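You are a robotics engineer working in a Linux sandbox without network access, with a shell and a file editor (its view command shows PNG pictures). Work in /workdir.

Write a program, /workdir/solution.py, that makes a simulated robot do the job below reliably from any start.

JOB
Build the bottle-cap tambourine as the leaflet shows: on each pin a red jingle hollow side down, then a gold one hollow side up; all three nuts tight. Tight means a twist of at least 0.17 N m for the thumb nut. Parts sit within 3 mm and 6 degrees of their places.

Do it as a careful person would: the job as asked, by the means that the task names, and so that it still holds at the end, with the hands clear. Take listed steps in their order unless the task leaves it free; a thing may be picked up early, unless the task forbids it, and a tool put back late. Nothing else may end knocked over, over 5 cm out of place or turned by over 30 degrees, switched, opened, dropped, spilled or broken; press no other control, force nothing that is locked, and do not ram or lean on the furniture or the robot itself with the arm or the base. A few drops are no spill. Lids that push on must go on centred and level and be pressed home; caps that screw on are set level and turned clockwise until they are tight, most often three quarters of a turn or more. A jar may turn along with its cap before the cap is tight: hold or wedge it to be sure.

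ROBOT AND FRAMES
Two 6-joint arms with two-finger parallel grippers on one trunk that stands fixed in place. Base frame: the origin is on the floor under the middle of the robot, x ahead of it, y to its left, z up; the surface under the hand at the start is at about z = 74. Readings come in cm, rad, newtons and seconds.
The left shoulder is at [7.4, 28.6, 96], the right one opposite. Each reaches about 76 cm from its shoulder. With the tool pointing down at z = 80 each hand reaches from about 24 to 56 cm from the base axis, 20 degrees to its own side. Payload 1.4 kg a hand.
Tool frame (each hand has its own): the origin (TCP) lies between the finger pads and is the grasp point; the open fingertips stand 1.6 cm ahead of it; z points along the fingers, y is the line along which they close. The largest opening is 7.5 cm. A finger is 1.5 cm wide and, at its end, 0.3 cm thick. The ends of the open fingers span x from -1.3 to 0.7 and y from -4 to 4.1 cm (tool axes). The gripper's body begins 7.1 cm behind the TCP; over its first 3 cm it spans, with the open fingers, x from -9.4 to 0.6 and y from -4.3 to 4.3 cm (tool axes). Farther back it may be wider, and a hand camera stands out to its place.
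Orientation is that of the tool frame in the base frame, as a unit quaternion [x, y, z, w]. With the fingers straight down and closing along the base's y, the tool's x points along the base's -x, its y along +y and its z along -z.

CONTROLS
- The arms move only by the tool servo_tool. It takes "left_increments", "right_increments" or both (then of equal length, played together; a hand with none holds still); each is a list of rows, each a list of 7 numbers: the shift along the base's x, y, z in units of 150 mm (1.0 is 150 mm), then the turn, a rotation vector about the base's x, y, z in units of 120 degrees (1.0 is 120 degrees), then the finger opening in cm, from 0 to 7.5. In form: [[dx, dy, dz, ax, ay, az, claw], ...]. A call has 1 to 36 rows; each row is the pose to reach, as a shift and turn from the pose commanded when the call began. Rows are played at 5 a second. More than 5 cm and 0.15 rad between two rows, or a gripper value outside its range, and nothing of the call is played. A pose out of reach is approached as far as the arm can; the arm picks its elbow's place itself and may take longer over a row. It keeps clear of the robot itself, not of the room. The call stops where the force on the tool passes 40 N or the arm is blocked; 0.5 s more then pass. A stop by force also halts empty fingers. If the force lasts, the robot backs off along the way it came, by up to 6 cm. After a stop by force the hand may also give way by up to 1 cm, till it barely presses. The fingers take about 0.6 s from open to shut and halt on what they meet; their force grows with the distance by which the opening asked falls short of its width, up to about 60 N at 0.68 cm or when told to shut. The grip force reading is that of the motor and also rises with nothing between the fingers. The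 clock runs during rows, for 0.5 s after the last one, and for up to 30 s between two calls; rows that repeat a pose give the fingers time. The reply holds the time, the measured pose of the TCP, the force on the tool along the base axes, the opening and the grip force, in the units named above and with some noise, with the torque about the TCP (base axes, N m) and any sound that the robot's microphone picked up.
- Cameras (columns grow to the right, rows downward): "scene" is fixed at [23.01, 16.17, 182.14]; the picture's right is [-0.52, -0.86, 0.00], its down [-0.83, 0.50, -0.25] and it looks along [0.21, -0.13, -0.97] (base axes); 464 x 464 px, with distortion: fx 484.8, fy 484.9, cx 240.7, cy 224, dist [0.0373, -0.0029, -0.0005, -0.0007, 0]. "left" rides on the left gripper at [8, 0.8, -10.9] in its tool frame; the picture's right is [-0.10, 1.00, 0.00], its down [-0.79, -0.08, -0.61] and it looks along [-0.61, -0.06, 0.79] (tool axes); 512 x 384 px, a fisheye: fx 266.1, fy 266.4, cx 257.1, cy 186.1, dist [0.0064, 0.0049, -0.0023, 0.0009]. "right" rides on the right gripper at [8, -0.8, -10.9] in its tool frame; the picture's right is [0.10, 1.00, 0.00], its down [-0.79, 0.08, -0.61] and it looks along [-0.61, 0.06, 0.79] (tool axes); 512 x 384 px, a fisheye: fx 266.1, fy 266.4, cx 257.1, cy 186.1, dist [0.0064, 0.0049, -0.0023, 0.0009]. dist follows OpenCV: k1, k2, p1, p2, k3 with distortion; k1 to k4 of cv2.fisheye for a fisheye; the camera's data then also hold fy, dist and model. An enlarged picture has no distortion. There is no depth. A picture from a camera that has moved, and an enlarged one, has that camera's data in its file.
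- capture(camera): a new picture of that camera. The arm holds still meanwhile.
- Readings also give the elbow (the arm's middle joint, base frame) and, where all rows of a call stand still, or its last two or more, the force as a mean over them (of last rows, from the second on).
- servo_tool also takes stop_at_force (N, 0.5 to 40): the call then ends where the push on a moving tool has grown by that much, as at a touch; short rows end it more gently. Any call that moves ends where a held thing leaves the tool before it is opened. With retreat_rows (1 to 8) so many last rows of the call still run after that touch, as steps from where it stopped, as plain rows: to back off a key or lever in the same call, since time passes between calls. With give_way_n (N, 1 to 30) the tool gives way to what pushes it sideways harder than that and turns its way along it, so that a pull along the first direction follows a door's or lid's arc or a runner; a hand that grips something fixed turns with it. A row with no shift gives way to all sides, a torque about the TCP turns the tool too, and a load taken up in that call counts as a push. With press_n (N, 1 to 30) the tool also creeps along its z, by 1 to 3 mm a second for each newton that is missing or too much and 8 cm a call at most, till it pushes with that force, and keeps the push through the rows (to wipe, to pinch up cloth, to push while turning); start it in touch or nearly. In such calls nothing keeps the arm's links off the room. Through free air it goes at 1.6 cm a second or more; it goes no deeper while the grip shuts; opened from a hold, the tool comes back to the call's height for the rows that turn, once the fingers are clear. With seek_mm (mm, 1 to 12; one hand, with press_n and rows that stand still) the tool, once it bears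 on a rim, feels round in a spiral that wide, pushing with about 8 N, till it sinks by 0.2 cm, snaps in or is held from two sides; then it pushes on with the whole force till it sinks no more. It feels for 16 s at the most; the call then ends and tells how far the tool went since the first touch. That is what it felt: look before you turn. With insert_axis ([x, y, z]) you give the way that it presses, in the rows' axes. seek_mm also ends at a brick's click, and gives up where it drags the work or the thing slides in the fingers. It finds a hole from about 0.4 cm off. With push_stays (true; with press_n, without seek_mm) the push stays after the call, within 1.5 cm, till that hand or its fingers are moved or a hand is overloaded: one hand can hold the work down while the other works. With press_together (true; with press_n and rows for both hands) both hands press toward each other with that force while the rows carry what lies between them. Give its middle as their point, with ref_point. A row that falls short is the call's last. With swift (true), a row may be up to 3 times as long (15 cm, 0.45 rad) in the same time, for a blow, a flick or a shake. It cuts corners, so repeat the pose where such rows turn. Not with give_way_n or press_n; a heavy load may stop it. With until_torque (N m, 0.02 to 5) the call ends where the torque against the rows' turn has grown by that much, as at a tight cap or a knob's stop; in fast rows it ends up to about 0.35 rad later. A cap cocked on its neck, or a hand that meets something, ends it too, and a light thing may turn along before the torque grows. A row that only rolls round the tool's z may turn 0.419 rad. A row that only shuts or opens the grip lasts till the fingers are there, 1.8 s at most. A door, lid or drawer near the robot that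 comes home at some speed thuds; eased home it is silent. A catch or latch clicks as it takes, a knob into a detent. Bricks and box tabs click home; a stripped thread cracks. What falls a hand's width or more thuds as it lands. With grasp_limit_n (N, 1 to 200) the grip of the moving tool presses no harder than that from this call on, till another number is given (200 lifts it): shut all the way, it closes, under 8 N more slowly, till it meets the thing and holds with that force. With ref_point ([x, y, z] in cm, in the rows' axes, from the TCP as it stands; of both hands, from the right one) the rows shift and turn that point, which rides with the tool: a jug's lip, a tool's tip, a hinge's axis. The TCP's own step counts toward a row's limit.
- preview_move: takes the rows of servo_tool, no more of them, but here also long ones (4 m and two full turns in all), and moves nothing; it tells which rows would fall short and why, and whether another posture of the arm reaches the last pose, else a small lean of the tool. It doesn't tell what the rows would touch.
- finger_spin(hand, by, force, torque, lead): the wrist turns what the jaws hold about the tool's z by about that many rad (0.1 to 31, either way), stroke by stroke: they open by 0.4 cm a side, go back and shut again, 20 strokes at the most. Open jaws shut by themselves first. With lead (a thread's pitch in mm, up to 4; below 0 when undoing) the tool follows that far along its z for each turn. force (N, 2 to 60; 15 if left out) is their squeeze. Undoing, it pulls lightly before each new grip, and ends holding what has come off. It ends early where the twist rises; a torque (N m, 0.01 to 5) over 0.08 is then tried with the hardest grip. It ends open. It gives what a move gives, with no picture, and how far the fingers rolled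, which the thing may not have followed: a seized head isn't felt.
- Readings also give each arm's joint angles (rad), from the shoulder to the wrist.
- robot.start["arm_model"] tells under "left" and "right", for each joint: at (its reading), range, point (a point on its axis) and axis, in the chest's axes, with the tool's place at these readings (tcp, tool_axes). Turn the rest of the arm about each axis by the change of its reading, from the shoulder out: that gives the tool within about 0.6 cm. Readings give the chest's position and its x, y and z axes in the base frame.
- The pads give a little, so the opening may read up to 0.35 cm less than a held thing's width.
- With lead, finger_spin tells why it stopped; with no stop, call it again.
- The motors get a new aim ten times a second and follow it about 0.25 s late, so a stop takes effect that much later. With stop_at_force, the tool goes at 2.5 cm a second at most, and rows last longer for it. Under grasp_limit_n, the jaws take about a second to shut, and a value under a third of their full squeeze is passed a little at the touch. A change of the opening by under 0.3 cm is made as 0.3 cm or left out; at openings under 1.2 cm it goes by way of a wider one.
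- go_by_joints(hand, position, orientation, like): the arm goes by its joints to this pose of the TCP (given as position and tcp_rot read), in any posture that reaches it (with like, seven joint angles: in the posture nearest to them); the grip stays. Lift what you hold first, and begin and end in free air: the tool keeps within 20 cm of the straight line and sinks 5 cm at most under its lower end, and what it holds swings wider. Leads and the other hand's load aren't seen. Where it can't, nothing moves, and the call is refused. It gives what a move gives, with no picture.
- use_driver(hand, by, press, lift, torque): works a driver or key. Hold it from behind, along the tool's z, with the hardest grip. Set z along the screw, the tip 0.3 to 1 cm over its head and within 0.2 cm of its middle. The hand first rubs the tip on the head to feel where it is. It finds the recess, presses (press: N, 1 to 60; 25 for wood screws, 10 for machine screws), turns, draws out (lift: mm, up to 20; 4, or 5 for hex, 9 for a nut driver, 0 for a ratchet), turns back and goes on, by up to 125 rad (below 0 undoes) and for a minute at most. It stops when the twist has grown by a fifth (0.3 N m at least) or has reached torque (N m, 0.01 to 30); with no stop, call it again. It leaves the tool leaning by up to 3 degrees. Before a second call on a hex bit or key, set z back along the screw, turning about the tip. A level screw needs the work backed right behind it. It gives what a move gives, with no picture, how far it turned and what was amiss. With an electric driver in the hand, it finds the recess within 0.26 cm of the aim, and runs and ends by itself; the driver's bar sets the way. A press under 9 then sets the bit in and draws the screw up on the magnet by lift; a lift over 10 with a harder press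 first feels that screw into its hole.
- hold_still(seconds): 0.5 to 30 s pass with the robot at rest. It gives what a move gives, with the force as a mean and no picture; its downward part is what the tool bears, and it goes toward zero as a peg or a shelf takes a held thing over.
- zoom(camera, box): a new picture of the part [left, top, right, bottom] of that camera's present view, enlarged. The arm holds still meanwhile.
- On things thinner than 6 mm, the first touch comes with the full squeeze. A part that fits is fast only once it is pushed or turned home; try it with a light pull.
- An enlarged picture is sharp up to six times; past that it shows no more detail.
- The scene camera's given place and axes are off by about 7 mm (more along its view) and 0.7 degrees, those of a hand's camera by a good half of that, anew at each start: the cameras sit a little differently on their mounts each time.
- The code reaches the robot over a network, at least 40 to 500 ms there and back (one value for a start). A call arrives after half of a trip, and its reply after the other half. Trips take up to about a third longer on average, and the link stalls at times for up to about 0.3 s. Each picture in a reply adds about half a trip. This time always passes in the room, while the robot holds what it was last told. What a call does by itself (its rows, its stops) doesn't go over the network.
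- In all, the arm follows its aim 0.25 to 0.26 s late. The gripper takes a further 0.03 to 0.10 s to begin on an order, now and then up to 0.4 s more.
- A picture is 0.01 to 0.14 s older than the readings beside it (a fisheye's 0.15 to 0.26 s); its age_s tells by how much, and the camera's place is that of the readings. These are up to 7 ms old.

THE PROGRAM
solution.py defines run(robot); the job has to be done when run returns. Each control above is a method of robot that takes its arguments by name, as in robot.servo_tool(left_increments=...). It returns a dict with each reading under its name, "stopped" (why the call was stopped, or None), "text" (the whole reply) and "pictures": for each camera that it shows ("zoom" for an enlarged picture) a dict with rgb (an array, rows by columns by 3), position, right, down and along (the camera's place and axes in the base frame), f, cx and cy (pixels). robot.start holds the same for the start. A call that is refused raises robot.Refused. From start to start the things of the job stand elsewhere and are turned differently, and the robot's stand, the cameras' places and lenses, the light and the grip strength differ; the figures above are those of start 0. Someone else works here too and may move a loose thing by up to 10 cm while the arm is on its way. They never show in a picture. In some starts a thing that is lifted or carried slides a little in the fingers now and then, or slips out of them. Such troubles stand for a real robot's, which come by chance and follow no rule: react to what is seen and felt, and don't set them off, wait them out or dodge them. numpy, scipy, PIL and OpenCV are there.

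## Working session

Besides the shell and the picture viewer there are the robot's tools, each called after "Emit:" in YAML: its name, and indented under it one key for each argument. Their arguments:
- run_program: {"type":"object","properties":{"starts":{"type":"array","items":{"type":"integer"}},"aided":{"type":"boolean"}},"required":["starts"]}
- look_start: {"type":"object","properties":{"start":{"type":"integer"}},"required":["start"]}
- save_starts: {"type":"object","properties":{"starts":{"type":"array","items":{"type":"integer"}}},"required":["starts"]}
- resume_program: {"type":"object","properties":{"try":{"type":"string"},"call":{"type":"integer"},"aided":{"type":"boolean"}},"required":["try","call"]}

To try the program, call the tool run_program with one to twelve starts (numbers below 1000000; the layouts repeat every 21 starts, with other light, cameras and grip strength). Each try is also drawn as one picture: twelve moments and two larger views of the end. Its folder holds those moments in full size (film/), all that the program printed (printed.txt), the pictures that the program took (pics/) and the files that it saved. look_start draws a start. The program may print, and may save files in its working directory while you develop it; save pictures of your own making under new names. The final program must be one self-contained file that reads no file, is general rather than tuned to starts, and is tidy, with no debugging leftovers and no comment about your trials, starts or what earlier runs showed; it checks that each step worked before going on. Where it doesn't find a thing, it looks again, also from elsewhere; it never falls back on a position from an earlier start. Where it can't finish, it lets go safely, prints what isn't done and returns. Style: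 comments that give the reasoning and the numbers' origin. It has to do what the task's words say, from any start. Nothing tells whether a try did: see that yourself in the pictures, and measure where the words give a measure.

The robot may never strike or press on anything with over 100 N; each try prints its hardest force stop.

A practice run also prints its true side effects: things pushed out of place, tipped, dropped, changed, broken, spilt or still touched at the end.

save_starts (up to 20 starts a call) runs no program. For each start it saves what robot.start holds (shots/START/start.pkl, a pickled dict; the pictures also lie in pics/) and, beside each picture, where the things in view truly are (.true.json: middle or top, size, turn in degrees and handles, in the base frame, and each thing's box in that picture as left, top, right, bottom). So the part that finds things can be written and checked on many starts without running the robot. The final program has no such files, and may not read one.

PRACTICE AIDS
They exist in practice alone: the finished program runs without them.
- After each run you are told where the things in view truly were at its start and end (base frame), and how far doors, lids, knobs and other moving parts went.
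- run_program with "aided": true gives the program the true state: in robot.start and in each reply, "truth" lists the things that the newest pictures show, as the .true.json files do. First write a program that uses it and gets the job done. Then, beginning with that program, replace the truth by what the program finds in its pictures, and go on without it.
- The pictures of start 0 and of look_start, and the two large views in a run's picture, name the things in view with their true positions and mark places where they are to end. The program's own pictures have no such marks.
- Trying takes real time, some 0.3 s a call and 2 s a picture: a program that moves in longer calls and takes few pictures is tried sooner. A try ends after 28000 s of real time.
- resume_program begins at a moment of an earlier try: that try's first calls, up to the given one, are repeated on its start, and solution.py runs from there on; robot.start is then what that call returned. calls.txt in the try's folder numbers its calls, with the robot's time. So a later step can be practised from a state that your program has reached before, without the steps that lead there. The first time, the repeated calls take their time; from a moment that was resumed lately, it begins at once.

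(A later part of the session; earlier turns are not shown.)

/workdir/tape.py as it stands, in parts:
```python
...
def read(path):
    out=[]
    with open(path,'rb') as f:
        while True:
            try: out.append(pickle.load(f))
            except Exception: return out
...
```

Emit:
run_program:
  starts: [212,213,214,215]

```text
start 212: the program ran to its end; ended at 964 s after 373 calls; force stops 0; side effects: none; picture: runs/038_start212/film.png
truly, at the start (base frame, cm): pinned hoop middle [47.2, 4.2, 76.6], turned -81.0 degrees; teal hoop middle [49.8, 28.9, 75.9], turned -91.0 degrees; red jingle middle [48.5, -14.8, 76.5], turned -88.0 degrees; gold jingle middle [54.1, -14.6, 77.0], turned -88.0 degrees; gold jingle middle [54.3, -19.8, 77.0], turned -65.0 degrees; red jingle middle [48.9, -25.2, 76.5], turned -42.0 degrees; gold jingle middle [54.5, -25.0, 77.0], turned -42.0 degrees; red jingle middle [49.1, -30.4, 76.5], turned -19.0 degrees; gold jingle middle [54.7, -30.2, 77.0], turned -19.0 degrees; red jingle middle [49.3, -35.6, 76.5], turned 4.0 degrees; gold jingle middle [54.9, -35.4, 77.0], turned 4.0 degrees; spacer bead middle [34.3, 26.6, 75.1], turned 158.0 degrees; spacer bead middle [47.6, 43.1, 75.1], turned 81.0 degrees; spacer bead middle [31.4, -3.7, 75.1], turned -160.0 degrees; thumb nut middle [68.5, -33.6, 74.4], turned -40.0 degrees; thumb nut middle [52.1, -48.6, 74.4], turned 83.0 degrees
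truly, at the end (base frame, cm): pinned hoop middle [43.8, -0.2, 76.6], turned -82.0 degrees; teal hoop middle [43.9, -0.2, 77.5], turned -127.0 degrees; red jingle middle [48.5, -14.8, 76.5], turned -88.0 degrees; gold jingle middle [54.1, -14.6, 77.0], turned -88.0 degrees; red jingle middle [48.7, -20.0, 76.5], turned -65.0 degrees; gold jingle middle [54.3, -19.8, 77.0], turned -65.0 degrees; red jingle middle [48.9, -25.2, 76.5], turned -42.0 degrees; gold jingle middle [54.5, -25.0, 77.0], turned -42.0 degrees; red jingle middle [49.1, -30.4, 76.5], turned -19.0 degrees; gold jingle middle [54.7, -30.2, 77.0], turned -19.0 degrees; red jingle middle [49.3, -35.6, 76.5], turned 4.0 degrees; gold jingle middle [54.9, -35.4, 77.0], turned 4.0 degrees; spacer bead middle [52.1, 0.9, 76.0], turned 133.0 degrees; spacer bead middle [38.9, -6.8, 76.0], turned -167.0 degrees; thumb nut middle [38.8, -6.8, 79.0], turned -78.0 degrees; thumb nut middle [52.1, -48.6, 74.4], turned 83.0 degrees
Trouble: no bead stands at [38. 35.]
The tambourine is built, with all three nuts tight.

start 213: the program ran to its end; ended at 972 s after 423 calls; force stops 0; side effects: none; picture: runs/038_start213/film.png
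truly, at the start (base frame, cm): pinned hoop middle [55.8, 6.4, 76.6], turned 96.0 degrees; teal hoop middle [46.5, 32.8, 75.9], turned -88.0 degrees; red jingle middle [41.0, -10.3, 76.5], turned -88.0 degrees; gold jingle middle [46.6, -10.2, 77.0], turned -88.0 degrees; red jingle middle [41.2, -15.5, 76.5], turned -65.0 degrees; gold jingle middle [46.8, -15.4, 77.0], turned -65.0 degrees; red jingle middle [41.3, -20.7, 76.5], turned -42.0 degrees; gold jingle middle [46.9, -20.6, 77.0], turned -42.0 degrees; red jingle middle [41.5, -25.9, 76.5], turned -19.0 degrees; gold jingle middle [47.0, -25.8, 77.0], turned -19.0 degrees; red jingle middle [41.6, -31.1, 76.5], turned 4.0 degrees; gold jingle middle [47.2, -31.0, 77.0], turned 4.0 degrees; spacer bead middle [41.8, 14.2, 75.1], turned -58.0 degrees; spacer bead middle [36.4, 10.9, 75.1], turned 178.0 degrees; spacer bead middle [30.6, 45.2, 75.1], turned 145.0 degrees; thumb nut middle [28.5, -18.2, 74.4], turned -94.0 degrees
truly, at the end (base frame, cm): pinned hoop middle [38.7, 3.2, 76.6], turned 156.0 degrees; teal hoop middle [38.7, 3.2, 77.5], turned -69.0 degrees; red jingle middle [41.0, -10.3, 76.5], turned -88.0 degrees; gold jingle middle [46.6, -10.2, 77.0], turned -88.0 degrees; red jingle middle [41.2, -15.5, 76.5], turned -65.0 degrees; gold jingle middle [46.8, -15.4, 77.0], turned -65.0 degrees; red jingle middle [41.3, -20.7, 76.5], turned -42.0 degrees; gold jingle middle [46.9, -20.6, 77.0], turned -42.0 degrees; red jingle middle [41.5, -25.9, 76.5], turned -19.0 degrees; gold jingle middle [47.0, -25.8, 77.0], turned -19.0 degrees; red jingle middle [41.6, -31.1, 76.5], turned 4.0 degrees; gold jingle middle [47.2, -31.0, 77.0], turned 4.0 degrees; spacer bead middle [46.5, 6.1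, 76.0], turned -56.0 degrees; spacer bead middle [35.9, 11.0, 76.0], turned -125.0 degrees; spacer bead middle [35.2, -4.4, 76.0], turned 124.0 degrees; thumb nut middle [28.5, -18.2, 74.4], turned -94.0 degrees
Trouble: no bead stands at [30. 20.]
The tambourine is built, with all three nuts tight.

start 214: the program ran to its end; ended at 583 s after 267 calls; force stops 0; side effects: none; picture: runs/038_start214/film.png
truly, at the start (base frame, cm): pinned hoop middle [48.1, 12.4, 76.6], turned 8.0 degrees; teal hoop middle [50.9, 38.2, 75.9], turned -105.0 degrees; red jingle middle [46.5, -12.5, 76.5], turned -83.0 degrees; gold jingle middle [52.1, -11.9, 77.0], turned -83.0 degrees; red jingle middle [47.1, -17.7, 76.5], turned -60.0 degrees; gold jingle middle [52.7, -17.0, 77.0], turned -60.0 degrees; red jingle middle [47.7, -22.9, 76.5], turned -37.0 degrees; gold jingle middle [53.3, -22.2, 77.0], turned -37.0 degrees; red jingle middle [48.3, -28.0, 76.5], turned -14.0 degrees; gold jingle middle [53.9, -27.4, 77.0], turned -14.0 degrees; red jingle middle [48.9, -33.2, 76.5], turned 9.0 degrees; gold jingle middle [54.5, -32.5, 77.0], turned 9.0 degrees; spacer bead middle [27.8, 33.4, 75.1], turned -11.0 degrees; spacer bead middle [32.9, 22.7, 75.1], turned 77.0 degrees; spacer bead middle [32.9, 0.6, 75.1], turned 95.0 degrees; thumb nut middle [47.5, -44.4, 74.4], turned 165.0 degrees
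truly, at the end (base frame, cm): pinned hoop middle [42.1, 1.2, 76.6], turned 7.0 degrees; teal hoop middle [42.2, 1.2, 77.5], turned -173.0 degrees; red jingle middle [46.5, -12.5, 76.5], turned -83.0 degrees; gold jingle middle [52.1, -11.9, 77.0], turned -83.0 degrees; red jingle middle [47.1, -17.7, 76.5], turned -60.0 degrees; gold jingle middle [52.7, -17.0, 77.0], turned -60.0 degrees; red jingle middle [47.7, -22.9, 76.5], turned -37.0 degrees; gold jingle middle [53.3, -22.2, 77.0], turned -37.0 degrees; red jingle middle [48.3, -28.0, 76.5], turned -14.0 degrees; gold jingle middle [53.9, -27.4, 77.0], turned -14.0 degrees; red jingle middle [48.9, -33.2, 76.5], turned 9.0 degrees; gold jingle middle [54.5, -32.5, 77.0], turned 9.0 degrees; spacer bead middle [37.1, -5.3, 76.0], turned -69.0 degrees; spacer bead middle [41.1, 9.4, 76.0], turned 62.0 degrees; spacer bead middle [48.6, -3.8, 76.0], turned 80.0 degrees; thumb nut middle [47.5, -44.4, 74.4], turned 165.0 degrees
Trouble lay bead no bead stands at [33. -0.]
The tambourine is built, with all three nuts tight.

start 215: the program ran to its end; ended at 870 s after 394 calls; force stops 0; side effects: none; picture: runs/038_start215/film.png
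truly, at the start (base frame, cm): pinned hoop middle [52.7, 5.6, 76.6], turned 111.0 degrees; teal hoop middle [54.3, 31.6, 75.9], turned -97.0 degrees; red jingle middle [44.3, -18.7, 76.5], turned -114.0 degrees; gold jingle middle [49.4, -21.0, 77.0], turned -114.0 degrees; red jingle middle [42.2, -23.5, 76.5], turned -91.0 degrees; gold jingle middle [47.3, -25.8, 77.0], turned -91.0 degrees; red jingle middle [40.0, -28.2, 76.5], turned -68.0 degrees; gold jingle middle [45.1, -30.5, 77.0], turned -68.0 degrees; red jingle middle [37.9, -32.9, 76.5], turned -45.0 degrees; gold jingle middle [43.0, -35.2, 77.0], turned -45.0 degrees; red jingle middle [35.7, -37.7, 76.5], turned -22.0 degrees; gold jingle middle [40.8, -40.0, 77.0], turned -22.0 degrees; spacer bead middle [31.7, 13.5, 75.1], turned 80.0 degrees; spacer bead middle [32.6, 2.9, 75.1], turned -74.0 degrees; spacer bead middle [37.3, 26.7, 75.1], turned 40.0 degrees; thumb nut middle [53.7, -47.5, 74.4], turned 44.0 degrees
truly, at the end (base frame, cm): pinned hoop middle [39.9, 1.6, 76.6], turned 151.0 degrees; teal hoop middle [39.9, 1.6, 77.5], turned -118.0 degrees; red jingle middle [44.3, -18.7, 76.5], turned -114.0 degrees; gold jingle middle [49.4, -21.0, 77.0], turned -114.0 degrees; red jingle middle [42.2, -23.5, 76.5], turned -91.0 degrees; gold jingle middle [47.3, -25.8, 77.0], turned -91.0 degrees; red jingle middle [40.0, -28.2, 76.5], turned -68.0 degrees; gold jingle middle [45.1, -30.5, 77.0], turned -68.0 degrees; red jingle middle [37.9, -32.9, 76.5], turned -45.0 degrees; gold jingle middle [43.0, -35.2, 77.0], turned -45.0 degrees; red jingle middle [35.7, -37.7, 76.5], turned -22.0 degrees; gold jingle middle [40.8, -40.0, 77.0], turned -22.0 degrees; spacer bead middle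 [37.7, 9.6, 76.0], turned 123.0 degrees; spacer bead middle [48.0, 3.9, 76.0], turned -18.0 degrees; spacer bead middle [35.9, -5.7, 76.0], turned 36.0 degrees; thumb nut middle [53.7, -47.5, 74.4], turned 44.0 degrees
Trouble: no bead stands at [32. 35.]
The tambourine is built, with all three nuts tight.
```

```bash
cd /workdir; for s in 212 213 214 215; do echo "== $s"; grep "TEST\|TROUBLE\|FLIPPED\|examined\|tip \|SLID\|BLOCKED\|nut from\|found nut\|stray\|ferry\|LAID\|ARM" runs/038_start$s/log.txt | cut -c1-140; done
```

```text
== 212
[42] TEST nut flip
[51]    examined nut 4 voted [ 67.5 -36.5  74.3] fit [ 67.75 -36.43  74.16] axis [ 0.02 -0.    1.  ] share 0.67
[51] tip right lean 0.9 -0.55 roll 0.5 1.5 cost 1.1 1.2 [ 40. -25.  74.] t 124.1
[72]    examined nut 4 voted [ 40.  -25.   74.8] fit [ 40.04 -24.81  75.17] axis [ 0.06 -1.    0.  ] share 0.56
[72] tip right lean 0.7 -0.3 roll 1.5 0.0 cost 1.3 0.3 [ 40. -25.  74.] t 185.3
[92]    examined nut 4 voted [ 40.  -25.   74.3] fit [ 40.16 -24.88  74.52] axis [0.02 0.   1.  ] share 0.51
[92] FLIPPED at [ 40.16 -24.88  74.  ]
[92] TEST lay bead
[105] LAID bead [37.5 35.  74. ]
[153] TROUBLE ['a bead'] no bead stands at [38. 35.] 
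[198]    examined bead 4 voted [37.  34.5 75.3] fit [37.04 34.61 75.  ] axis [-0.4  -0.92 -0.  ] share 0.53
[198] tip left lean 0.9 -0.3 roll 1.0 0.0 cost 1.3 0.3 [37.5 35.  74. ] t 512.5
[220]    examined bead 4 voted [38.  35.  75.8] fit [38.13 35.04 75.15] axis [ 0.01 -0.    1.  ] share 0.73
[262] nut from [ 40.06 -24.79  74.  ] right lean 0.0 roll 0.0 t 494.5
[264]    found nut 1 [ 0.01 -0.06 -0.14] share 0.83
[276]    BLOCKED
[287]    found nut 1 [ 0.08  0.06 -0.54] share 0.66
[287] SLID DOWN
[287] ferry to [ 35. -15.  74.]
[287] nut from [39.4  -8.17 78.1 ] right lean 0.0 roll 0.0 t 736.0
[289]    found nut 1 [ 0.03  0.12 -0.15] share 0.69
[309]    examined nut 4 voted [ 34.5 -15.   74.8] fit [ 34.85 -15.04  74.54] axis [ 0.01 -0.01  1.  ] share 0.55
[310] tip right lean -0.55 0.9 roll -1.0 0.0 cost 1.0 0.9 [30.   7.5 74. ] t 777.0
[331]    examined nut 3 voted [30.5  8.  75.3] fit [30.69  7.54 75.09] axis [ 0.56  0.83 -0.02] share 0.61
[333] tip right lean 0.0 0.9 roll -0.0 0.0 cost 0.2 0.9 [30.   7.5 74. ] t 828.2
[354]    examined nut 3 voted [29.5  7.  74.3] fit [29.89  7.11 74.37] axis [-0.    0.01  1.  ] share 0.59
[355] nut from [29.89  7.11 74.  ] right lean 0.0 roll 0.0 t 894.9
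[357]    found nut 1 [-0.09  0.24  0.13] share 0.77
[371]    found nut 1 [-0.    0.02  0.02] share 0.81
== 213
[42] TEST nut flip
[52]    examined nut 4 voted [34.5 -2.  74.3] fit [34.56 -2.09 74.55] axis [0.1  0.05 0.99] share 0.40
[53] tip left lean -0.55 0.9 roll -1.5 0.0 cost 1.2 0.9 [35.  -2.5 74. ] t 46.5
[76]    examined nut 4 voted [35.5 -3.  75.3] fit [35.48 -2.6  75.2 ] axis [-0.65  0.76  0.01] share 0.60
[77] tip left lean 0.0 0.9 roll -0.0 0.0 cost 0.0 0.9 [35.  -2.5 74. ] t 159.1
[99]    examined nut 4 voted [34.5 -2.5 74.8] fit [35.03 -2.63 74.64] axis [0.   0.01 1.  ] share 0.49
[99] FLIPPED at [35.03 -2.63 74.  ]
[99] TEST lay bead
[112] LAID bead [30. 20. 74.]
[112] ferry to [ 32.5 -10.   74. ]
[124] ferry to [ 32.5 -22.5  74. ]
[124] nut from [35.03 -2.63 74.  ] right lean 0.0 roll 0.0 t 249.5
[126]    found nut 1 [-0.03  0.04 -0.05] share 0.82
[168] TROUBLE ['a bead'] no bead stands at [30. 20.] 
[229]    examined bead 3 voted [30.  19.5 75.3] fit [29.86 19.68 75.13] axis [ 0.93 -0.37  0.  ] share 0.67
[230] tip left lean -0.55 0.9 roll 0.0 -1.0 cost 0.6 1.3 [30. 20. 74.] t 532.1
[249]    examined bead 3 voted [30.  19.5 75.8] fit [30.1  19.53 75.28] axis [0.   0.01 1.  ] share 0.75
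[305] nut from [ 32.15 -22.62  74.  ] right lean 0.0 roll 0.0 t 484.0
[307]    found nut 1 [ 0.2   0.16 -0.08] share 0.79
[322]    BLOCKED
[340]    found nut 1 [ 0.01  0.03 -0.56] share 0.69
[340] SLID DOWN
[341] ferry to [ 30. -10.  74.]
[341] nut from [35.  -3.7 78.1] right lean 0.0 roll 0.0 t 779.3
[343]    found nut 1 [ 0.01  0.02 -0.14] share 0.68
[360]    examined nut 3 voted [ 29.5 -10.   74.8] fit [29.75 -9.93 74.52] axis [-0.03  0.02  1.  ] share 0.65
[363] tip right lean -0.55 0.9 roll 1.5 0.0 cost 1.2 0.9 [ 42.5 -40.   74. ] t 829.0
[385]    examined nut 4 voted [ 43.5 -40.   74.8] fit [ 43.14 -39.96  75.24] axis [ 0.97 -0.26  0.01] share 0.58
[385] tip right lean -0.3 0.9 roll -0.0 0.0 cost 0.3 0.9 [ 42.5 -40.   74. ] t 879.3
[405]    examined nut 4 voted [ 43.5 -40.   74.3] fit [ 43.28 -39.89  74.56] axis [ 0.01 -0.01  1.  ] share 0.59
[405] nut from [ 43.28 -39.89  74.  ] right lean 0.0 roll 0.0 t 924.2
[407]    found nut 1 [ 0.01 -0.03 -0.1 ] share 0.81
[421]    found nut 1 [-0.01  0.05 -0.02] share 0.83
== 214
[42] TEST nut flip
[50]    examined nut 4 voted [ 62.  -10.   74.3] fit [61.99 -9.84 73.98] axis [ 0.01 -0.01  1.  ] share 0.57
[51] tip right lean 0.9 -0.55 roll -0.5 -1.5 cost 1.1 1.2 [30.   7.5 74. ] t 104.7
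[72]    examined nut 3 voted [30.   7.  74.8] fit [29.78  7.28 75.44] axis [ 0.88 -0.48  0.02] share 0.62
[78] tip right lean -0.3 0.7 roll 1.6 0.0 cost 1.0 0.7 [30.   7.5 74. ] t 149.7
[99]    examined nut 3 voted [30.5  7.5 74.3] fit [30.22  7.94 74.66] axis [-0.01 -0.02  1.  ] share 0.76
[99] FLIPPED at [30.22  7.94 74.  ]
[99] TEST lay bead
[103] TROUBLE no bead stands at [33. -0.]
[249]    examined nut 3 voted [ 30.  -27.5  74.8] fit [ 30.01 -27.46  74.46] axis [ 0.06 -0.    1.  ] share 0.62
[250] nut from [ 30.01 -27.46  74.  ] right lean 0.0 roll 0.0 t 541.9
[252]    found nut 1 [-0.19 -0.    0.05] share 0.83
[265]    found nut 1 [ 0.09 -0.    0.02] share 0.79
== 215
[42] TEST nut flip
[51]    examined nut 4 voted [ 69.5 -22.   74.3] fit [ 69.78 -21.78  74.08] axis [0.02 0.01 1.  ] share 0.78
[51] tip right lean 0.9 -0.55 roll 0.0 1.0 cost 0.9 1.0 [ 37.5 -12.5  74. ] t 105.6
[73]    examined nut 4 voted [ 37.5 -12.5  75.3] fit [ 37.35 -12.51  75.3 ] axis [0.07 1.   0.01] share 0.50
[73] tip right lean 0.7 -0.3 roll 1.0 0.0 cost 1.1 0.3 [ 37.5 -12.5  74. ] t 158.6
[95]    examined nut 4 voted [ 37.5 -12.   74.8] fit [ 37.6  -12.19  74.66] axis [-0.    0.01  1.  ] share 0.53
[95] FLIPPED at [ 37.6  -12.19  74.  ]
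[95] TEST lay bead
[109] LAID bead [32.5 35.  74. ]
[162] TROUBLE ['a bead'] no bead stands at [32. 35.] 
[206]    examined bead 3 voted [32.5 35.  74.8] fit [32.28 34.8  75.  ] axis [-0.77 -0.64 -0.01] share 0.69
[206] tip left lean -0.55 0.7 roll 0.5 0.0 cost 0.8 0.7 [40. 40. 74.] t 459.1
[227]    examined bead 4 voted [40.  40.  75.3] fit [39.84 39.86 75.1 ] axis [-0. -0.  1.] share 0.63
[283] nut from [ 37.47 -12.45  74.  ] right lean 0.0 roll -1.0 t 446.1
[285]    found nut 1 [ 0.11  0.24 -0.08] share 0.78
[296]    BLOCKED
[306]    found nut 1 [ 0.02 -0.   -0.55] share 0.68
[306] SLID DOWN
[306] ferry to [ 37.5 -15.   74. ]
[306] nut from [37.47 -5.82 78.1 ] right lean 0.0 roll 0.0 t 672.8
[308]    found nut 1 [ 0.04 -0.01 -0.13] share 0.70
[327]    examined nut 4 voted [ 37.  -15.   74.8] fit [ 37.34 -14.7   74.55] axis [ 0. -0.  1.] share 0.61
[328] tip left lean 0.9 -0.55 roll 0.0 1.0 cost 0.9 1.0 [35.  17.5 74. ] t 632.5
[351]    examined nut 4 voted [35.5 17.5 75.3] fit [35.48 17.63 75.29] axis [0.81 0.58 0.01] share 0.52
[352] tip left lean 0.7 -0.3 roll 1.0 0.0 cost 1.1 0.3 [32.5 25.  74. ] t 770.1
[373]    examined nut 3 voted [33.  25.  74.3] fit [32.95 24.9  74.56] axis [-0.02 -0.08  1.  ] share 0.52
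[374] nut from [32.95 24.9  74.  ] left lean 0.1 roll 0.0 t 820.7
[376]    found nut 1 [-0.17 -0.02 -0.04] share 0.83
[392]    found nut 1 [ 0.05 -0.04  0.04] share 0.81
```

```bash
cd /workdir && python3 final.py && sed -n 1,62p tmp/final_solution.py && sed -n 118,470p tmp/final_solution.py
```

```text
undefined set()
unused set()
unused attrs set()
2047 lines; longest 125 over 125: 0
"""Builds the bottle-cap tambourine: five red and five gold jingles, three beads, the teal hoop, three nuts.

The holes leave about 1 mm of play, while the arms' readings are off by several. So the arms are first
calibrated on the two hoops, and each part is then aimed by one hand camera that sees both the part in
the fingers and its post. All places come from fitting the kit's shapes to the edges in the pictures.
Each step checks its result; after any trouble the hands are cleared and the table is searched anew.

Lengths are in cm and angles in rad; a pose is a 4 x 4 matrix, in the base frame unless said otherwise.
"""
from contextlib import suppress
from functools import cache, cached_property, partial
from itertools import islice, product

import cv2
import numpy as np
from scipy import ndimage
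from scipy.optimize import least_squares
from scipy.spatial.transform import Rotation

TABLE = 74.0
UP = np.array([0.0, 0.0, 1.0])

# The kit's measures (cm). Eight posts stand 45 degrees apart; counted from a bolt they are:
BOLTS, PINS = (0, 3, 6), (1, 2, 4, 5, 7)
HOOP_OUTER, HOOP_INNER, HOOP_THICK, POST_RING = 10.0, 6.6, 0.9, 8.3
BOLT_HIGH, BOLT_RADIUS, PIN_HIGH, PIN_RADIUS = 4.4, 0.28, 2.7, 0.17
HOOP_TOP, TRAY_TOP, STAND_TOP = TABLE + HOOP_THICK, TABLE + 1.2, TABLE + 1.5
FINGERTIP = 1.6         # from the TCP to the ends of the fingers


class Trouble(Exception):
    """A step that could not be done."""


class Stopped(Trouble):
    """A move that ended early."""


# ---------------------------------------------------------------- geometry

def turn(vector):
    return cv2.Rodrigues(np.asarray(vector, float))[0]


def turn_of(R):
    return Rotation.from_matrix(R).as_rotvec()


def pose(R, p):
    T = np.eye(4)
    T[:3, :3], T[:3, 3] = R, p
    return T


def flat_pose(p, yaw=0.0):
    return pose(turn([0, 0, yaw]), p)


def shifted(T, by):
    return pose(T[:3, :3], T[:3, 3] + by)


    return pose(squared_up(axes), picture["position"])


# ---------------------------------------------------------------- pictures

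def ramp(x, low, high):
    return np.clip((x - low) / (high - low), 0, 1)


def sample(image, uv):
    """Values at pixel positions (any shape, last axis u, v); NaN outside the picture."""
    uv = np.asarray(uv, np.float32)
    flat = np.atleast_3d(uv) if uv.ndim == 3 else uv.reshape(1, -1, 2)
    values = cv2.remap(image, flat[..., 0], flat[..., 1], cv2.INTER_LINEAR,
                       borderMode=cv2.BORDER_CONSTANT, borderValue=(np.nan,) * 4)
    return values.reshape(uv.shape[:-1] + image.shape[2:])


class View:
    """A hand camera's picture, with the joint angles it was taken at."""

    def __init__(self, arm, picture):
        self.arm, self.q, self.rgb = arm, arm.q.copy(), picture["rgb"]
        self.focal = np.array([picture["f"], picture.get("fy", picture["f"])])
        self.middle = np.array([picture["cx"], picture["cy"]])
        self.fisheye = np.array(picture["dist"][:4]) if picture.get("model") == "fisheye" else None
        self.layers = {}

    @property
    def pose(self):
        return self.arm.pose_at(self.q) @ self.arm.mount

    def bend(self, angle):
        return angle * (1 + np.polyval(np.r_[self.fisheye[::-1], 0], angle * angle))

    def pixels(self, points):
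        """Pixels of points given in the camera's frame."""
        xy, z = points[..., :2], points[..., 2:]
        if self.fisheye is None:
            return xy / np.maximum(z, 1e-3) * self.focal + self.middle
        r = np.linalg.norm(xy, axis=-1, keepdims=True) + 1e-9
        return xy / r * self.bend(np.minimum(np.arctan2(r, z), 1.6)) * self.focal + self.middle

    def project(self, points):
        return self.pixels(apply(inverse(self.pose), points))

    def rays(self, uv):
        """Directions, in the camera's frame, of pixels."""
        xy = (np.asarray(uv, float) - self.middle) / self.focal
        r = np.linalg.norm(xy, axis=-1, keepdims=True) + 1e-9
        if self.fisheye is None:
            angle = np.arctan(r)
        else:
            angles = np.linspace(0, 1.6, 200)
            angle = np.interp(r, self.bend(angles), angles)
        return np.concatenate([xy / r * np.sin(angle), np.cos(angle)], -1)

    def on_level(self, uv, z):
        """Where pixels lie on the level plane at height z."""
        T = self.pose
        rays = self.rays(uv) @ T[:3, :3].T
        return T[:3, 3] + rays * (z - T[2, 3]) / np.minimum(rays[..., 2:], -0.05)

    def layer(self, name):
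        """Colour layers; the table is (1, 1, 1), which takes out the camera's cast and gain."""
        if name not in self.layers:
            self.layers[name] = LAYERS[name](self.layer, self).astype(np.float32)
        return self.layers[name]


# warm is (R - B) / sum and rosy (R - G) / sum. Pale wood lies near (0.12, 0.05), brass and gold at
# (0.33, 0.10), the beads at (0.20, 0.13), the red jingles at (0.45, 0.45) and teal at (-0.2, -0.2).
LAYERS = {
    "colour": lambda get, view: view.rgb / view.arm.grey,
    "light": lambda get, view: get("colour").mean(2),
    "bright": lambda get, view: 1.5 * np.log(get("light") + 0.05),
    "contrast": lambda get, view: get("colour") @ np.array([[1, 0.7, 0.12], [0, -0.7, 0.12], [-1, 0, 0.12]]),
    "warm": lambda get, view: get("colour") @ [1, 0, -1] / (3 * get("light") + 0.15),
    "rosy": lambda get, view: get("colour") @ [1, -1, 0] / (3 * get("light") + 0.15),
    "hue": lambda get, view: get("rosy") / np.maximum(get("warm"), 0.03),
    "plain": lambda get, view: ramp(np.hypot(get("warm"), get("rosy")), 0.08, 0.025),
    "table": lambda get, view: ramp(np.hypot(get("warm"), get("rosy")), 0.045, 0.025) * ramp(get("light"), 0.3, 0.4),
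    "wood": lambda get, view: ramp(get("warm"), 0.02, 0.08) * ramp(get("rosy"), 0.2, 0.14),
    "teal": lambda get, view: ramp(get("rosy"), -0.04, -0.12) * ramp(get("warm") - get("rosy"), -0.14, -0.08),
    "not teal": lambda get, view: 1 - get("teal"),
    "red": lambda get, view: ramp(get("rosy"), 0.12, 0.25) * ramp(get("hue"), 0.7, 0.85),
    "gold": lambda get, view: ramp(get("warm") - 1.2 * get("rosy"), 0.07, 0.16),
    "brown": lambda get, view: ramp(get("rosy"), 0.025, 0.08) * ramp(get("hue"), 0.42, 0.56) * ramp(get("rosy"), 0.3, 0.22),
}


def table_grey(views):
    """The commonest near-grey colour where the views look at the middle of the work area."""
    x, y = np.meshgrid(np.arange(38, 62.0), np.arange(-40, 40.0))
    points = np.stack([x, y, np.full_like(x, TABLE)], -1)
    rgb = np.vstack([sample(v.rgb.astype(np.float32), v.project(points)).reshape(-1, 3) for v in views])
    rgb = rgb[np.nan_to_num(rgb.mean(1)) > 80]
    tint = rgb @ np.array([[1, 1], [0, -1], [-1, 0]]) / rgb.sum(1, keepdims=True)
    counts = np.histogram2d(*tint.T, bins=41, range=[[-0.082, 0.082]] * 2)[0]
    peak = np.unravel_index(ndimage.gaussian_filter(counts, 1).argmax(), counts.shape)
    return np.median(rgb[np.abs(tint - (np.array(peak) - 20) * 0.004).max(1) < 0.012], axis=0)


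# ---------------------------------------------------------------- shapes
# A shape maps the camera's place, in the thing's own frame, to sets of edge points:
# (points, tangents, outward directions, the layer that falls off going outward).

def circle(radius, z, count):
    angles = (np.arange(count) + 0.5) * 2 * np.pi / count
    out = np.c_[np.cos(angles), np.sin(angles), np.zeros(count)]
    return out * radius + z * UP, np.cross(UP, out), out


def ring_edges(eye, colour):
    """Outline of a hoop whose top is at z = 0, and the brink above each side that the camera sees."""
    edges = []
    for radius, sign in ((HOOP_OUTER, 1), (HOOP_INNER, -1)):
        top, along, out = circle(radius, 0, 140)
        facing = sign * ((eye - top) * out).sum(1) / np.linalg.norm(eye - top, axis=1)
        edges.append((top - np.outer(facing > 0, UP * HOOP_THICK), along, sign * out, colour))
        edges.append((top[facing > 0.2], along[facing > 0.2], sign * out[facing > 0.2], "bright"))
    return edges


def rod_edges(eye, feet, radius, low, high, colour):
    """Both flanks of upright rods."""
    axis = np.array([foot + z * UP for foot in feet for z in np.arange(low, high, 0.15)]).reshape(-1, 3)
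    toward = (eye - axis) * [1, 1, 0]
    level = np.maximum(np.linalg.norm(toward, axis=1, keepdims=True), radius * 1.01)
    toward, sine = toward / level, radius / level
    flanks = [sine * toward + s * np.sqrt(1 - sine ** 2) * np.cross(UP, toward) for s in (1, -1)]
    return [(axis + radius * out, np.tile(UP, (len(axis), 1)), out, colour) for out in flanks]


def turned_edges(eye, profile, colour, at=np.zeros(3), count=72):
    """Outline of a convex body of revolution: in each direction, the circle that stands out farthest."""
    eye = eye - at
    sight = -eye / np.linalg.norm(eye)
    across = np.cross(sight, [0.01, 0.02, 1])
    across /= np.linalg.norm(across)
    ways = circle(1, 0, count)[2][:, :2] @ np.array([across, np.cross(sight, across)])
    rims = np.vstack([circle(r, z, 180)[0] for r, z in profile])
    best = rims[(((rims - eye) / ((rims - eye) @ sight)[:, None]) @ ways.T).argmax(0)]
    return [(best + at, np.cross(sight, ways), ways, colour)]


def hole_edges(radius, z, colour=None, at=np.zeros(3), count=24):
    """A deep hole is dark; through one in thin metal, something other than its colour shows."""
    rim, along, out = circle(radius, z, count)
    return [(rim + at, along, -out, colour or "bright")]


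def post_at(k):
    return POST_RING * heading(k * np.pi / 4)


def post_high(k):
    return PIN_HIGH if k in PINS else BOLT_HIGH


def bolt_end_edges(eye):
    """The end of a bolt, its tip at z = 0, against the teal hoop."""
    (points, along, out, layer), = turned_edges(eye, [(0.19, 0), (0.29, -0.1)], "not teal", count=32)
    upper = out[:, 2] > 0
    return [(points[upper], along[upper], out[upper], layer)] + rod_edges(eye, [np.zeros(3)], 0.29, -1.1, -0.1, layer)


def teal_edges(eye, holes=True):
    return ring_edges(eye, "teal") + [edge for k in range(8 * holes) for edge in hole_edges(0.375, 0, "any", post_at(k), 16)]


# ---------------------------------------------------------------- fitting shapes to pictures

def seek_edges(view, uv, normals, reach, layer, fine):
    """Along each normal, the offset (px) at which the layer falls off, and its weight.

    A fine search takes the steepest change of colour there, which blur and shading don't shift.
    """
    step = max(0.5, reach / 16)
    blur = max(1.6, reach / 12 / step)
    skip = int(round(1.5 * blur)) + 1
    s = np.arange(-int(reach / step) - skip - 1, int(reach / step) + skip + 2) * step
    lines = uv[:, None] + s[:, None] * normals[:, None]
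    beside = normals[:, None, ::-1] * [1.2, -1.2]
    colour, value = (sum(sample(view.layer(name), lines + k * beside) for k in (-1, 0, 1)) / 3
                     for name in ("contrast", "light" if layer == "any" else layer))
    signal = colour if fine else 0.2 * value[..., None]
    slope = np.linalg.norm(ndimage.gaussian_filter1d(signal, blur, axis=1, order=1), axis=2) * blur
    fall = np.full_like(value, 0.5) if layer == "any" else np.roll(value, skip, 1) - np.roll(value, -skip, 1)
    peak = (slope >= np.roll(slope, 1, 1)) & (slope >= np.roll(slope, -1, 1)) & (np.abs(s) <= reach)
    quality = np.nan_to_num(ramp(slope, 0.002, 0.012) * ramp(fall, 0.1, 0.5)) * peak
    score = quality * np.nan_to_num(np.sqrt(slope) * np.minimum(fall, 1)) * np.exp(-(s / reach) ** 2)
    rows, best = np.arange(len(uv)), np.clip(score.argmax(1), 1, len(s) - 2)
    a, b, c = (np.nan_to_num(slope[rows, best + k]) for k in (-1, 0, 1))
    offset = s[best] + 0.5 * step * np.clip((a - c) / np.minimum(a - 2 * b + c, -1e-9), -1, 1)
    return offset, quality[rows, best]


class Fit:
    """A shape's pose in a camera's frame, drawn onto the edges of the picture.

    slack is how far (cm, rad; the thing's own axes) the first guess may be off, and reach how far (cm)
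    edges are sought at first. The search narrows from there to about two pixels. Other views may join in.
    """

    def __init__(self, view, shape, guess, slack, reach, rough=0.0, others=()):
        self.view, M, moved = view, guess, np.zeros(6)
        links = [(view, np.eye(4))] + [(other, inverse(other.pose) @ view.pose) for other in others]
        scale = view.focal[0] / np.linalg.norm(guess[:3, 3])
        finest = max(2.0, rough * scale)
        reaches = [max(reach * scale, finest)] * 2
        while reaches[-1] > finest:
            reaches.append(max(reaches[-1] * 0.65, finest))
        prior = np.diag(1 / np.array(slack, float) ** 2)
        for reach in reaches + [finest]:
            fine = reach <= max(5, 1.6 * finest)
            rows = [row for each, link in links for row in self.measure(each, shape, link @ M, reach, fine)]
            A, offset, quality = (np.concatenate(part) for part in zip(*rows))
            noise, x = max(reach / 3, 0.8), np.zeros(6)
            for share in (1.2, 0.9, 0.7, 0.55, 0.5, 0.5):
                w = quality * np.clip(1 - ((offset - A @ x) / (share * reach)) ** 2, 0, 1) ** 2
                self.certainty = A.T @ (A * w[:, None]) / noise ** 2
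                x = np.linalg.solve(self.certainty + prior, A.T @ (w * offset) / noise ** 2 - prior @ moved)
            M, moved = M @ pose(turn(x[3:]), x[:3]), moved + x
        self.local = M
        self.share = np.sum(w > 0.3) / max(len(w), 30)      # found, of the edge points that lie in the picture
        self.match = w.sum() / max(len(w), 30)

    @staticmethod
    def measure(view, shape, M, reach, fine):
        """For each set of edge points: how a change of pose would move them, their offsets and their weights."""
        for points, along, out, layer in shape(inverse(M)[:3, 3]):
            if not len(points) or (layer in ("bright", "any") and not fine):
                continue
            C = apply(M, points)
            uv = view.pixels(C)
            J = np.stack([(view.pixels(C + e * 1e-3) - uv) * 1e3 for e in M[:3, :3].T], -1)
            normals = np.einsum("nij,nj->ni", J, along)[:, ::-1] * [1, -1]
            normals /= np.linalg.norm(normals, axis=1, keepdims=True) + 1e-9
            normals *= np.sign(np.einsum("nij,nj,ni->n", J, out, normals))[:, None]
            slopes = np.einsum("ni,nij->nj", normals, J)
            offset, quality = seek_edges(view, uv, normals, reach, layer, fine)
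            inside = np.all((uv > 4) & (uv < np.array(view.rgb.shape[1::-1]) - 5), axis=1)
            yield [part[inside] for part in (np.c_[slopes, np.cross(points, slopes)], offset, quality)]

    @property
    def pose(self):
        return self.view.pose @ self.local


def fit_at(view, shape, T, slack, reach, rough=0.0, others=()):
    """Fit from a guess given in the base frame."""
    return Fit(view, shape, inverse(view.pose) @ T, slack, reach, rough, others)


# ---------------------------------------------------------------- finding things

GRID = 0.5      # cm a cell in maps of the table
GRID_X, GRID_Y = np.meshgrid(np.arange(10, 95, GRID), np.arange(-80, 80, GRID), indexing="ij")


def from_above(view, image, z):
    """An image of this view laid out on the plane at height z; 0 where the picture doesn't show it."""
    return np.nan_to_num(sample(image, view.project(np.stack([GRID_X, GRID_Y, np.full_like(GRID_X, z)], -1))))


def spot_ring(view, colour, z):
    """Best place for a hoop of this colour near height z, and the share of a perfect match that it has.

    To an arm that is not yet calibrated the hoop may seem some cm higher or lower than it is.
    """
    r = np.hypot(*np.meshgrid(*[np.arange(-12, 12.1, GRID)] * 2))
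    band = (r > HOOP_INNER) & (r < HOOP_OUTER)
    rims = ((r > HOOP_INNER - 2.5) & (r < HOOP_INNER - 0.5), (r > HOOP_OUTER + 0.5) & (r < HOOP_OUTER + 2))
    heights, scores = z + np.arange(-7.5, 8, 1.5), []
    for height in heights:
        layout = from_above(view, view.layer(colour), height)
        on, inside, outside = (cv2.filter2D(layout, -1, (m / m.sum()).astype(np.float32)) for m in (band, *rims))
        scores.append(on - np.maximum(inside, outside))
    level, row, column = np.unravel_index(np.argmax(scores), np.shape(scores))
    return np.array([GRID_X[row, column], GRID_Y[row, column], heights[level]]), scores[level][row, column]


def spot_yaw(fits, capped):
    """The hoop's turn. Pins are brass and bolts colourless; on the teal hoop only the bolts or their nuts stand out."""
    angles = np.radians(np.arange(360))
    brass, steel = np.zeros(360), np.zeros(360)
    for fit in fits:
        M = fit.local @ flat_pose([0, 0, 0], -yaw_of(fit.pose))

        def along(layer, low, high, aside):
            rods = [[POST_RING * heading(a) + z * UP for z in np.linspace(low, high, 7)] for a in angles]
            values = np.nan_to_num(sample(fit.view.layer(layer), fit.view.pixels(apply(M, rods)))).mean(1)
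            return np.maximum(values - np.maximum(np.roll(values, aside), np.roll(values, -aside)), 0)

        if capped:
            steel += along("not teal", 0.4, 1.2, 14)
        else:
            brass += along("gold", 0.3, 2.4, 4)
            steel += along("plain", 0.2, 1.0, 4)
    pin = ndimage.gaussian_filter1d(brass - steel, 1, mode="wrap")
    score = sum(np.roll(pin, -45 * k) for k in PINS) - sum(np.roll(pin, -45 * k) for k in BOLTS)
    return angles[score.argmax()]


def spot_holes(view, M):
    """The turn (mod 45 degrees) of the teal hoop's eight holes: there the colour differs from that nearby."""
    points = circle(POST_RING, 0, 720)[0]
    colour = sample(view.layer("contrast"), view.pixels(apply(M, points)))
    odd = np.linalg.norm(colour - ndimage.median_filter(np.nan_to_num(colour), (41, 1), mode="wrap"), axis=1)
    odd = ndimage.uniform_filter1d(np.minimum(np.nan_to_num(odd), 0.06), 9, mode="wrap")      # a hole spans 5 degrees
    return np.radians((odd.reshape(8, 90).sum(0).argmax() + 0.5) / 2)


def scan_turn(view, M, rods, span):
    """The turn of a hoop (pose M in the camera's frame) at which most of its rods have an edge on both flanks.

    Bare steel mirrors what is around it, so only the edges' direction and spacing are used, not their sign.
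    Returns the turn and how far it stands out from the best one elsewhere.
    """
    colour = view.layer("contrast")
    across, down = (ndimage.gaussian_filter(colour, (1.1, 1.1, 0), order=order) for order in ((0, 1, 0), (1, 0, 0)))
    turns = np.arange(-span, span, 0.002)
    score = np.zeros(len(turns))
    eye = inverse(M)[:3, 3]
    for k, radius, low, high in rods:
        feet = POST_RING * np.array([heading(k * np.pi / 4 + a) for a in turns])
        aside = np.cross(UP, eye - feet)
        aside *= radius / np.linalg.norm(aside, axis=1, keepdims=True)
        heights = np.arange(low, high, 0.08)[:, None] * UP
        sides = [view.pixels(apply(M, (feet + s * aside)[:, None] + heights)) for s in (1, -1)]
        normal = sides[0] - sides[1]
        normal /= np.linalg.norm(normal, axis=2, keepdims=True)
        strengths = []
        for uv in sides:
            du, dv = (np.nan_to_num(sample(slope, uv)) for slope in (across, down))
            crossing, along = du * normal[..., :1] + dv * normal[..., 1:], du * normal[..., 1:] - dv * normal[..., :1]
            crossing, along = (np.linalg.norm(ndimage.uniform_filter1d(g, 5, axis=1), axis=2) for g in (crossing, along))
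            strength = np.maximum(crossing - 1.5 * along, 0)
            strengths.append(strength / (strength + 0.012))
        shown = np.linalg.norm(np.diff(sides[0], axis=1), axis=2).mean() / 20       # long in the picture counts more
        score += shown * (strengths[0] * strengths[1]).sum(1)
    best = score.argmax()
    return turns[best], score[best] - np.max(score[np.abs(turns - turns[best]) > 0.02], initial=0)


class Kind:
    """A small part: the circles (radius, height) of its outline and of its hole, and the height at which it waits.

    pads is the height at which it is taken, and how far the fingertips reach below that.
    steady is a tilt from which it falls upright: 0.2 to 0.4 rad less than that at which it balances on its rim.
    mouth is the height at which a post enters its hole.
    """
```

```bash
cd /workdir && grep -n "class Kind" tmp/final_solution.py; sed -n '/^def spot_parts/,/^def stray_votes/p' tmp/final_solution.py | tail -12; cat src/35_calibration.py; cat final.py; grep -n -i "start \|trial\|run \|runs\|debug\|DEV\|log(\|print(" tmp/final_solution.py
```

```text
464:class Kind:
        model = cv2.convexHull(outline.astype(np.float32))
        area, middle = cv2.contourArea(model), outline.mean(0)
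        some = uv[::len(uv) // 40 + 1]
        within = np.mean([cv2.pointPolygonTest(model, (float(u), float(v)), True) > -1.5 for u, v in some])
        if not (0.5 < len(uv) / max(area, 1) < 1.6 and within > 0.75):
            continue
        around = middle + (outline - middle) * (1.3 + 2 / np.sqrt(area / np.pi))
        found.append((place, np.nan_to_num(sample(view.layer("plain"), around)).mean()))
    return found


def stray_votes(views, kind, known):

# ---------------------------------------------------------------- calibration

TIP_X, TIP_Z, TIP_SPAN = 0.61, 1.27, 7.83     # the open fingertips' ends as the camera sees them (tool frame)


def find_fingertips(views):
    """The point between the open fingertips in the camera's frame, from equal zooms of different backgrounds."""
    view, given = views[0], views[0].arm.given_mount
    bright = np.max([v.layer("light") for v in views], axis=0)      # only the fingers stay dark in all
    rays = []
    for side in (1, -1):
        x, y = np.meshgrid(np.arange(-2.5, 2, 0.01), np.arange(-1.6, 1.6, 0.01), indexing="ij")
        patch = apply(inverse(given), np.stack([x + TIP_X, y + side * TIP_SPAN / 2, np.full_like(x, TIP_Z)], -1))
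        light = np.nan_to_num(sample(bright, view.pixels(patch)), nan=1)
        level = (np.percentile(light, 4) + np.percentile(light[x > 0], 40)) / 2
        labels = ndimage.label(light < level)[0]
        finger = labels == np.bincount(labels[:60][labels[:60] > 0], minlength=2).argmax()
        end = finger & (x > x[finger].max() - 0.15)
        rays.append(patch[end].mean(0) / np.linalg.norm(patch[end].mean(0)))
    across = TIP_SPAN * given[1, :3]
    lengths = np.linalg.lstsq(np.c_[rays[0], -rays[1]], across, rcond=None)[0]
    return (rays[0] * lengths[0] + rays[1] * lengths[1]) / 2


def calibrate(arms, sightings):
    """Find each arm's joint errors and camera tilt such that all sightings of each hoop agree and lie level.

    sightings maps the height of a hoop's top to its fits. Returns each fit's misfit in standard deviations.
    """
    spread = np.r_[[0.03] * 6, [0.008] * 4, [0.003] * 3]     # rad: offsets of a few degrees, sag, camera tilt
    usual = np.r_[[0] * 6, 0.012, 0, 0.01, 0.01, [0] * 3]     # the weight bends the arm down
    fits = [(z, fit) for z, group in sightings.items() for fit in group]
    roots = []
    for _, fit in fits:
        eye = inverse(fit.local)[:3, 3]
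        doubt = np.linalg.inv(fit.certainty + np.eye(6)) * 4 + np.diag(np.r_[[0.06] * 3, [0.002] * 3] ** 2)    # backlash
        doubt[:3, :3] += np.outer(eye, eye) * (eye @ eye) * (0.06 / fit.view.focal[0]) ** 2     # range, from the size
        roots.append(np.linalg.cholesky(np.linalg.inv(doubt)).T)
    levels = [z for z, group in sightings.items() if group]

    def misfits(x):
        for arm, own in zip(arms, x[:26].reshape(2, 13) * spread + usual):
            R = turn(own[10:]) @ arm.given_mount[:3, :3]
            arm.errors, arm.mount = own[:10], pose(R, [TIP_X, 0, TIP_Z] - R @ arm.fingertips)
        centres = dict(zip(levels, x[26:].reshape(-1, 2)))
        return np.array([root @ gap(inverse(flat_pose([*centres[z], z], yaw_of(fit.pose))) @ fit.pose, np.eye(4))
                         for (z, fit), root in zip(fits, roots)])

    def cost(x):
        m = misfits(x)
        soft = (1 + (m * m).sum(1, keepdims=True) / 25) ** -0.35     # a wrong fit mustn't spoil the rest
        return np.r_[(m * soft).ravel(), x[:26]]

    start = np.r_[np.zeros(26), *[np.median([f.pose[:2, 3] for f in sightings[z]], axis=0) for z in levels]]
    return np.linalg.norm(misfits(least_squares(cost, start, xtol=1e-4, ftol=1e-4).x), axis=1)
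"""Writes the self-contained program: the sources without their logging."""
import glob,re,ast,sys,builtins
lines=[l for f in sorted(glob.glob('/workdir/src/*.py')) for l in open(f).read().split('\n')+['']]
s='\n'.join(l.rstrip() for l in lines if not re.match(r'\s*(log|checkpoint)\(',l) and not l.endswith('# DEV'))
s=re.sub(r'\n{3,}','\n\n\n',s)
s=re.sub(r'(# -{20,} .*)\n\n\n(?!def|class|@)',r'\1\n\n',s).rstrip()+'\n'
t=ast.parse(s)
names=[n for n in ast.walk(t) if isinstance(n,ast.Name)]
loads={n.id for n in names if isinstance(n.ctx,ast.Load)}; attrs={n.attr for n in ast.walk(t) if isinstance(n,ast.Attribute) and isinstance(n.ctx,ast.Load)}
defs={n.name for n in ast.walk(t) if isinstance(n,(ast.FunctionDef,ast.ClassDef))}
stores={n.id for n in names if isinstance(n.ctx,ast.Store)}|{a.arg for a in ast.walk(t) if isinstance(a,ast.arg)}|{h.name for h in ast.walk(t) if isinstance(h,ast.ExceptHandler)}
imps={(a.asname or a.name) for n in ast.walk(t) if isinstance(n,(ast.Import,ast.ImportFrom)) for a in n.names}
print('undefined',loads-stores-defs-imps-set(dir(builtins)))
print('unused',(defs|imps|{n.id for b in t.body if isinstance(b,ast.Assign) for n in ast.walk(b) if isinstance(n,ast.Name)})-loads-attrs-{'run','__init__'})
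print('unused attrs',{n.attr for n in ast.walk(t) if isinstance(n,ast.Attribute) and isinstance(n.ctx,ast.Store)}-attrs)
for f in ast.walk(t):
    if isinstance(f,ast.FunctionDef):
        ns=[n for n in ast.walk(f) if isinstance(n,ast.Name)]
        u=({n.id for n in ns if isinstance(n.ctx,ast.Store)}|{a.arg for a in f.args.args})-{n.id for n in ns if isinstance(n.ctx,ast.Load)}-{'_','self'}
        if u: print('unused in',f.name,u)
print(len(s.split('\n')),'lines; longest',max(map(len,s.split('\n'))), 'over 125:',sum(len(l)>125 for l in s.split('\n')))
open(sys.argv[1] if sys.argv[1:] else '/workdir/tmp/final_solution.py','w').write(s)
193:    "bright": lambda get, view: 1.5 * np.log(get("light") + 0.05),
585:        start = robot.start
749:        """Run through joint angles, each joint's command leading by what its friction makes it trail.
757:            run = np.where(sense == self.sense, run, 0) + np.abs(q - last) * moving
766:            short = np.clip((path[-1] - self.q) * sense, -0.012, 0.012) * (run > 0.012)
931:    sightings maps the height of a hoop's top to its fits. Returns each fit's misfit in standard deviations.
957:    start = np.r_[np.zeros(26), *[np.median([f.pose[:2, 3] for f in sightings[z]], axis=0) for z in levels]]
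1784:            start = self.refit_hoop(arm.capture(), 1.0)
1785:            start = flat_pose(start[:3, 3], yaw_of(start))
1786:            arm.come_down(start @ G, 2.5)
1922:        """Run the nut on bolt k down and tighten it, stroke by stroke."""
2036:                print("Trouble: %s" % trouble)
2042:        print("Not done: " + "; ".join(undone) if undone else "The tambourine is built, with all three nuts tight.")
```

```bash
cd /workdir && python3 final.py /workdir/solution.py && cp solution.py tmp/final_v2.py && cp -r src tmp/src_v2 && python3 -c "import ast;ast.parse(open('/workdir/solution.py').read())" && grep -c "harness\|open(" solution.py
```

```text
undefined set()
unused set()
unused attrs set()
2047 lines; longest 125 over 125: 0
0
```

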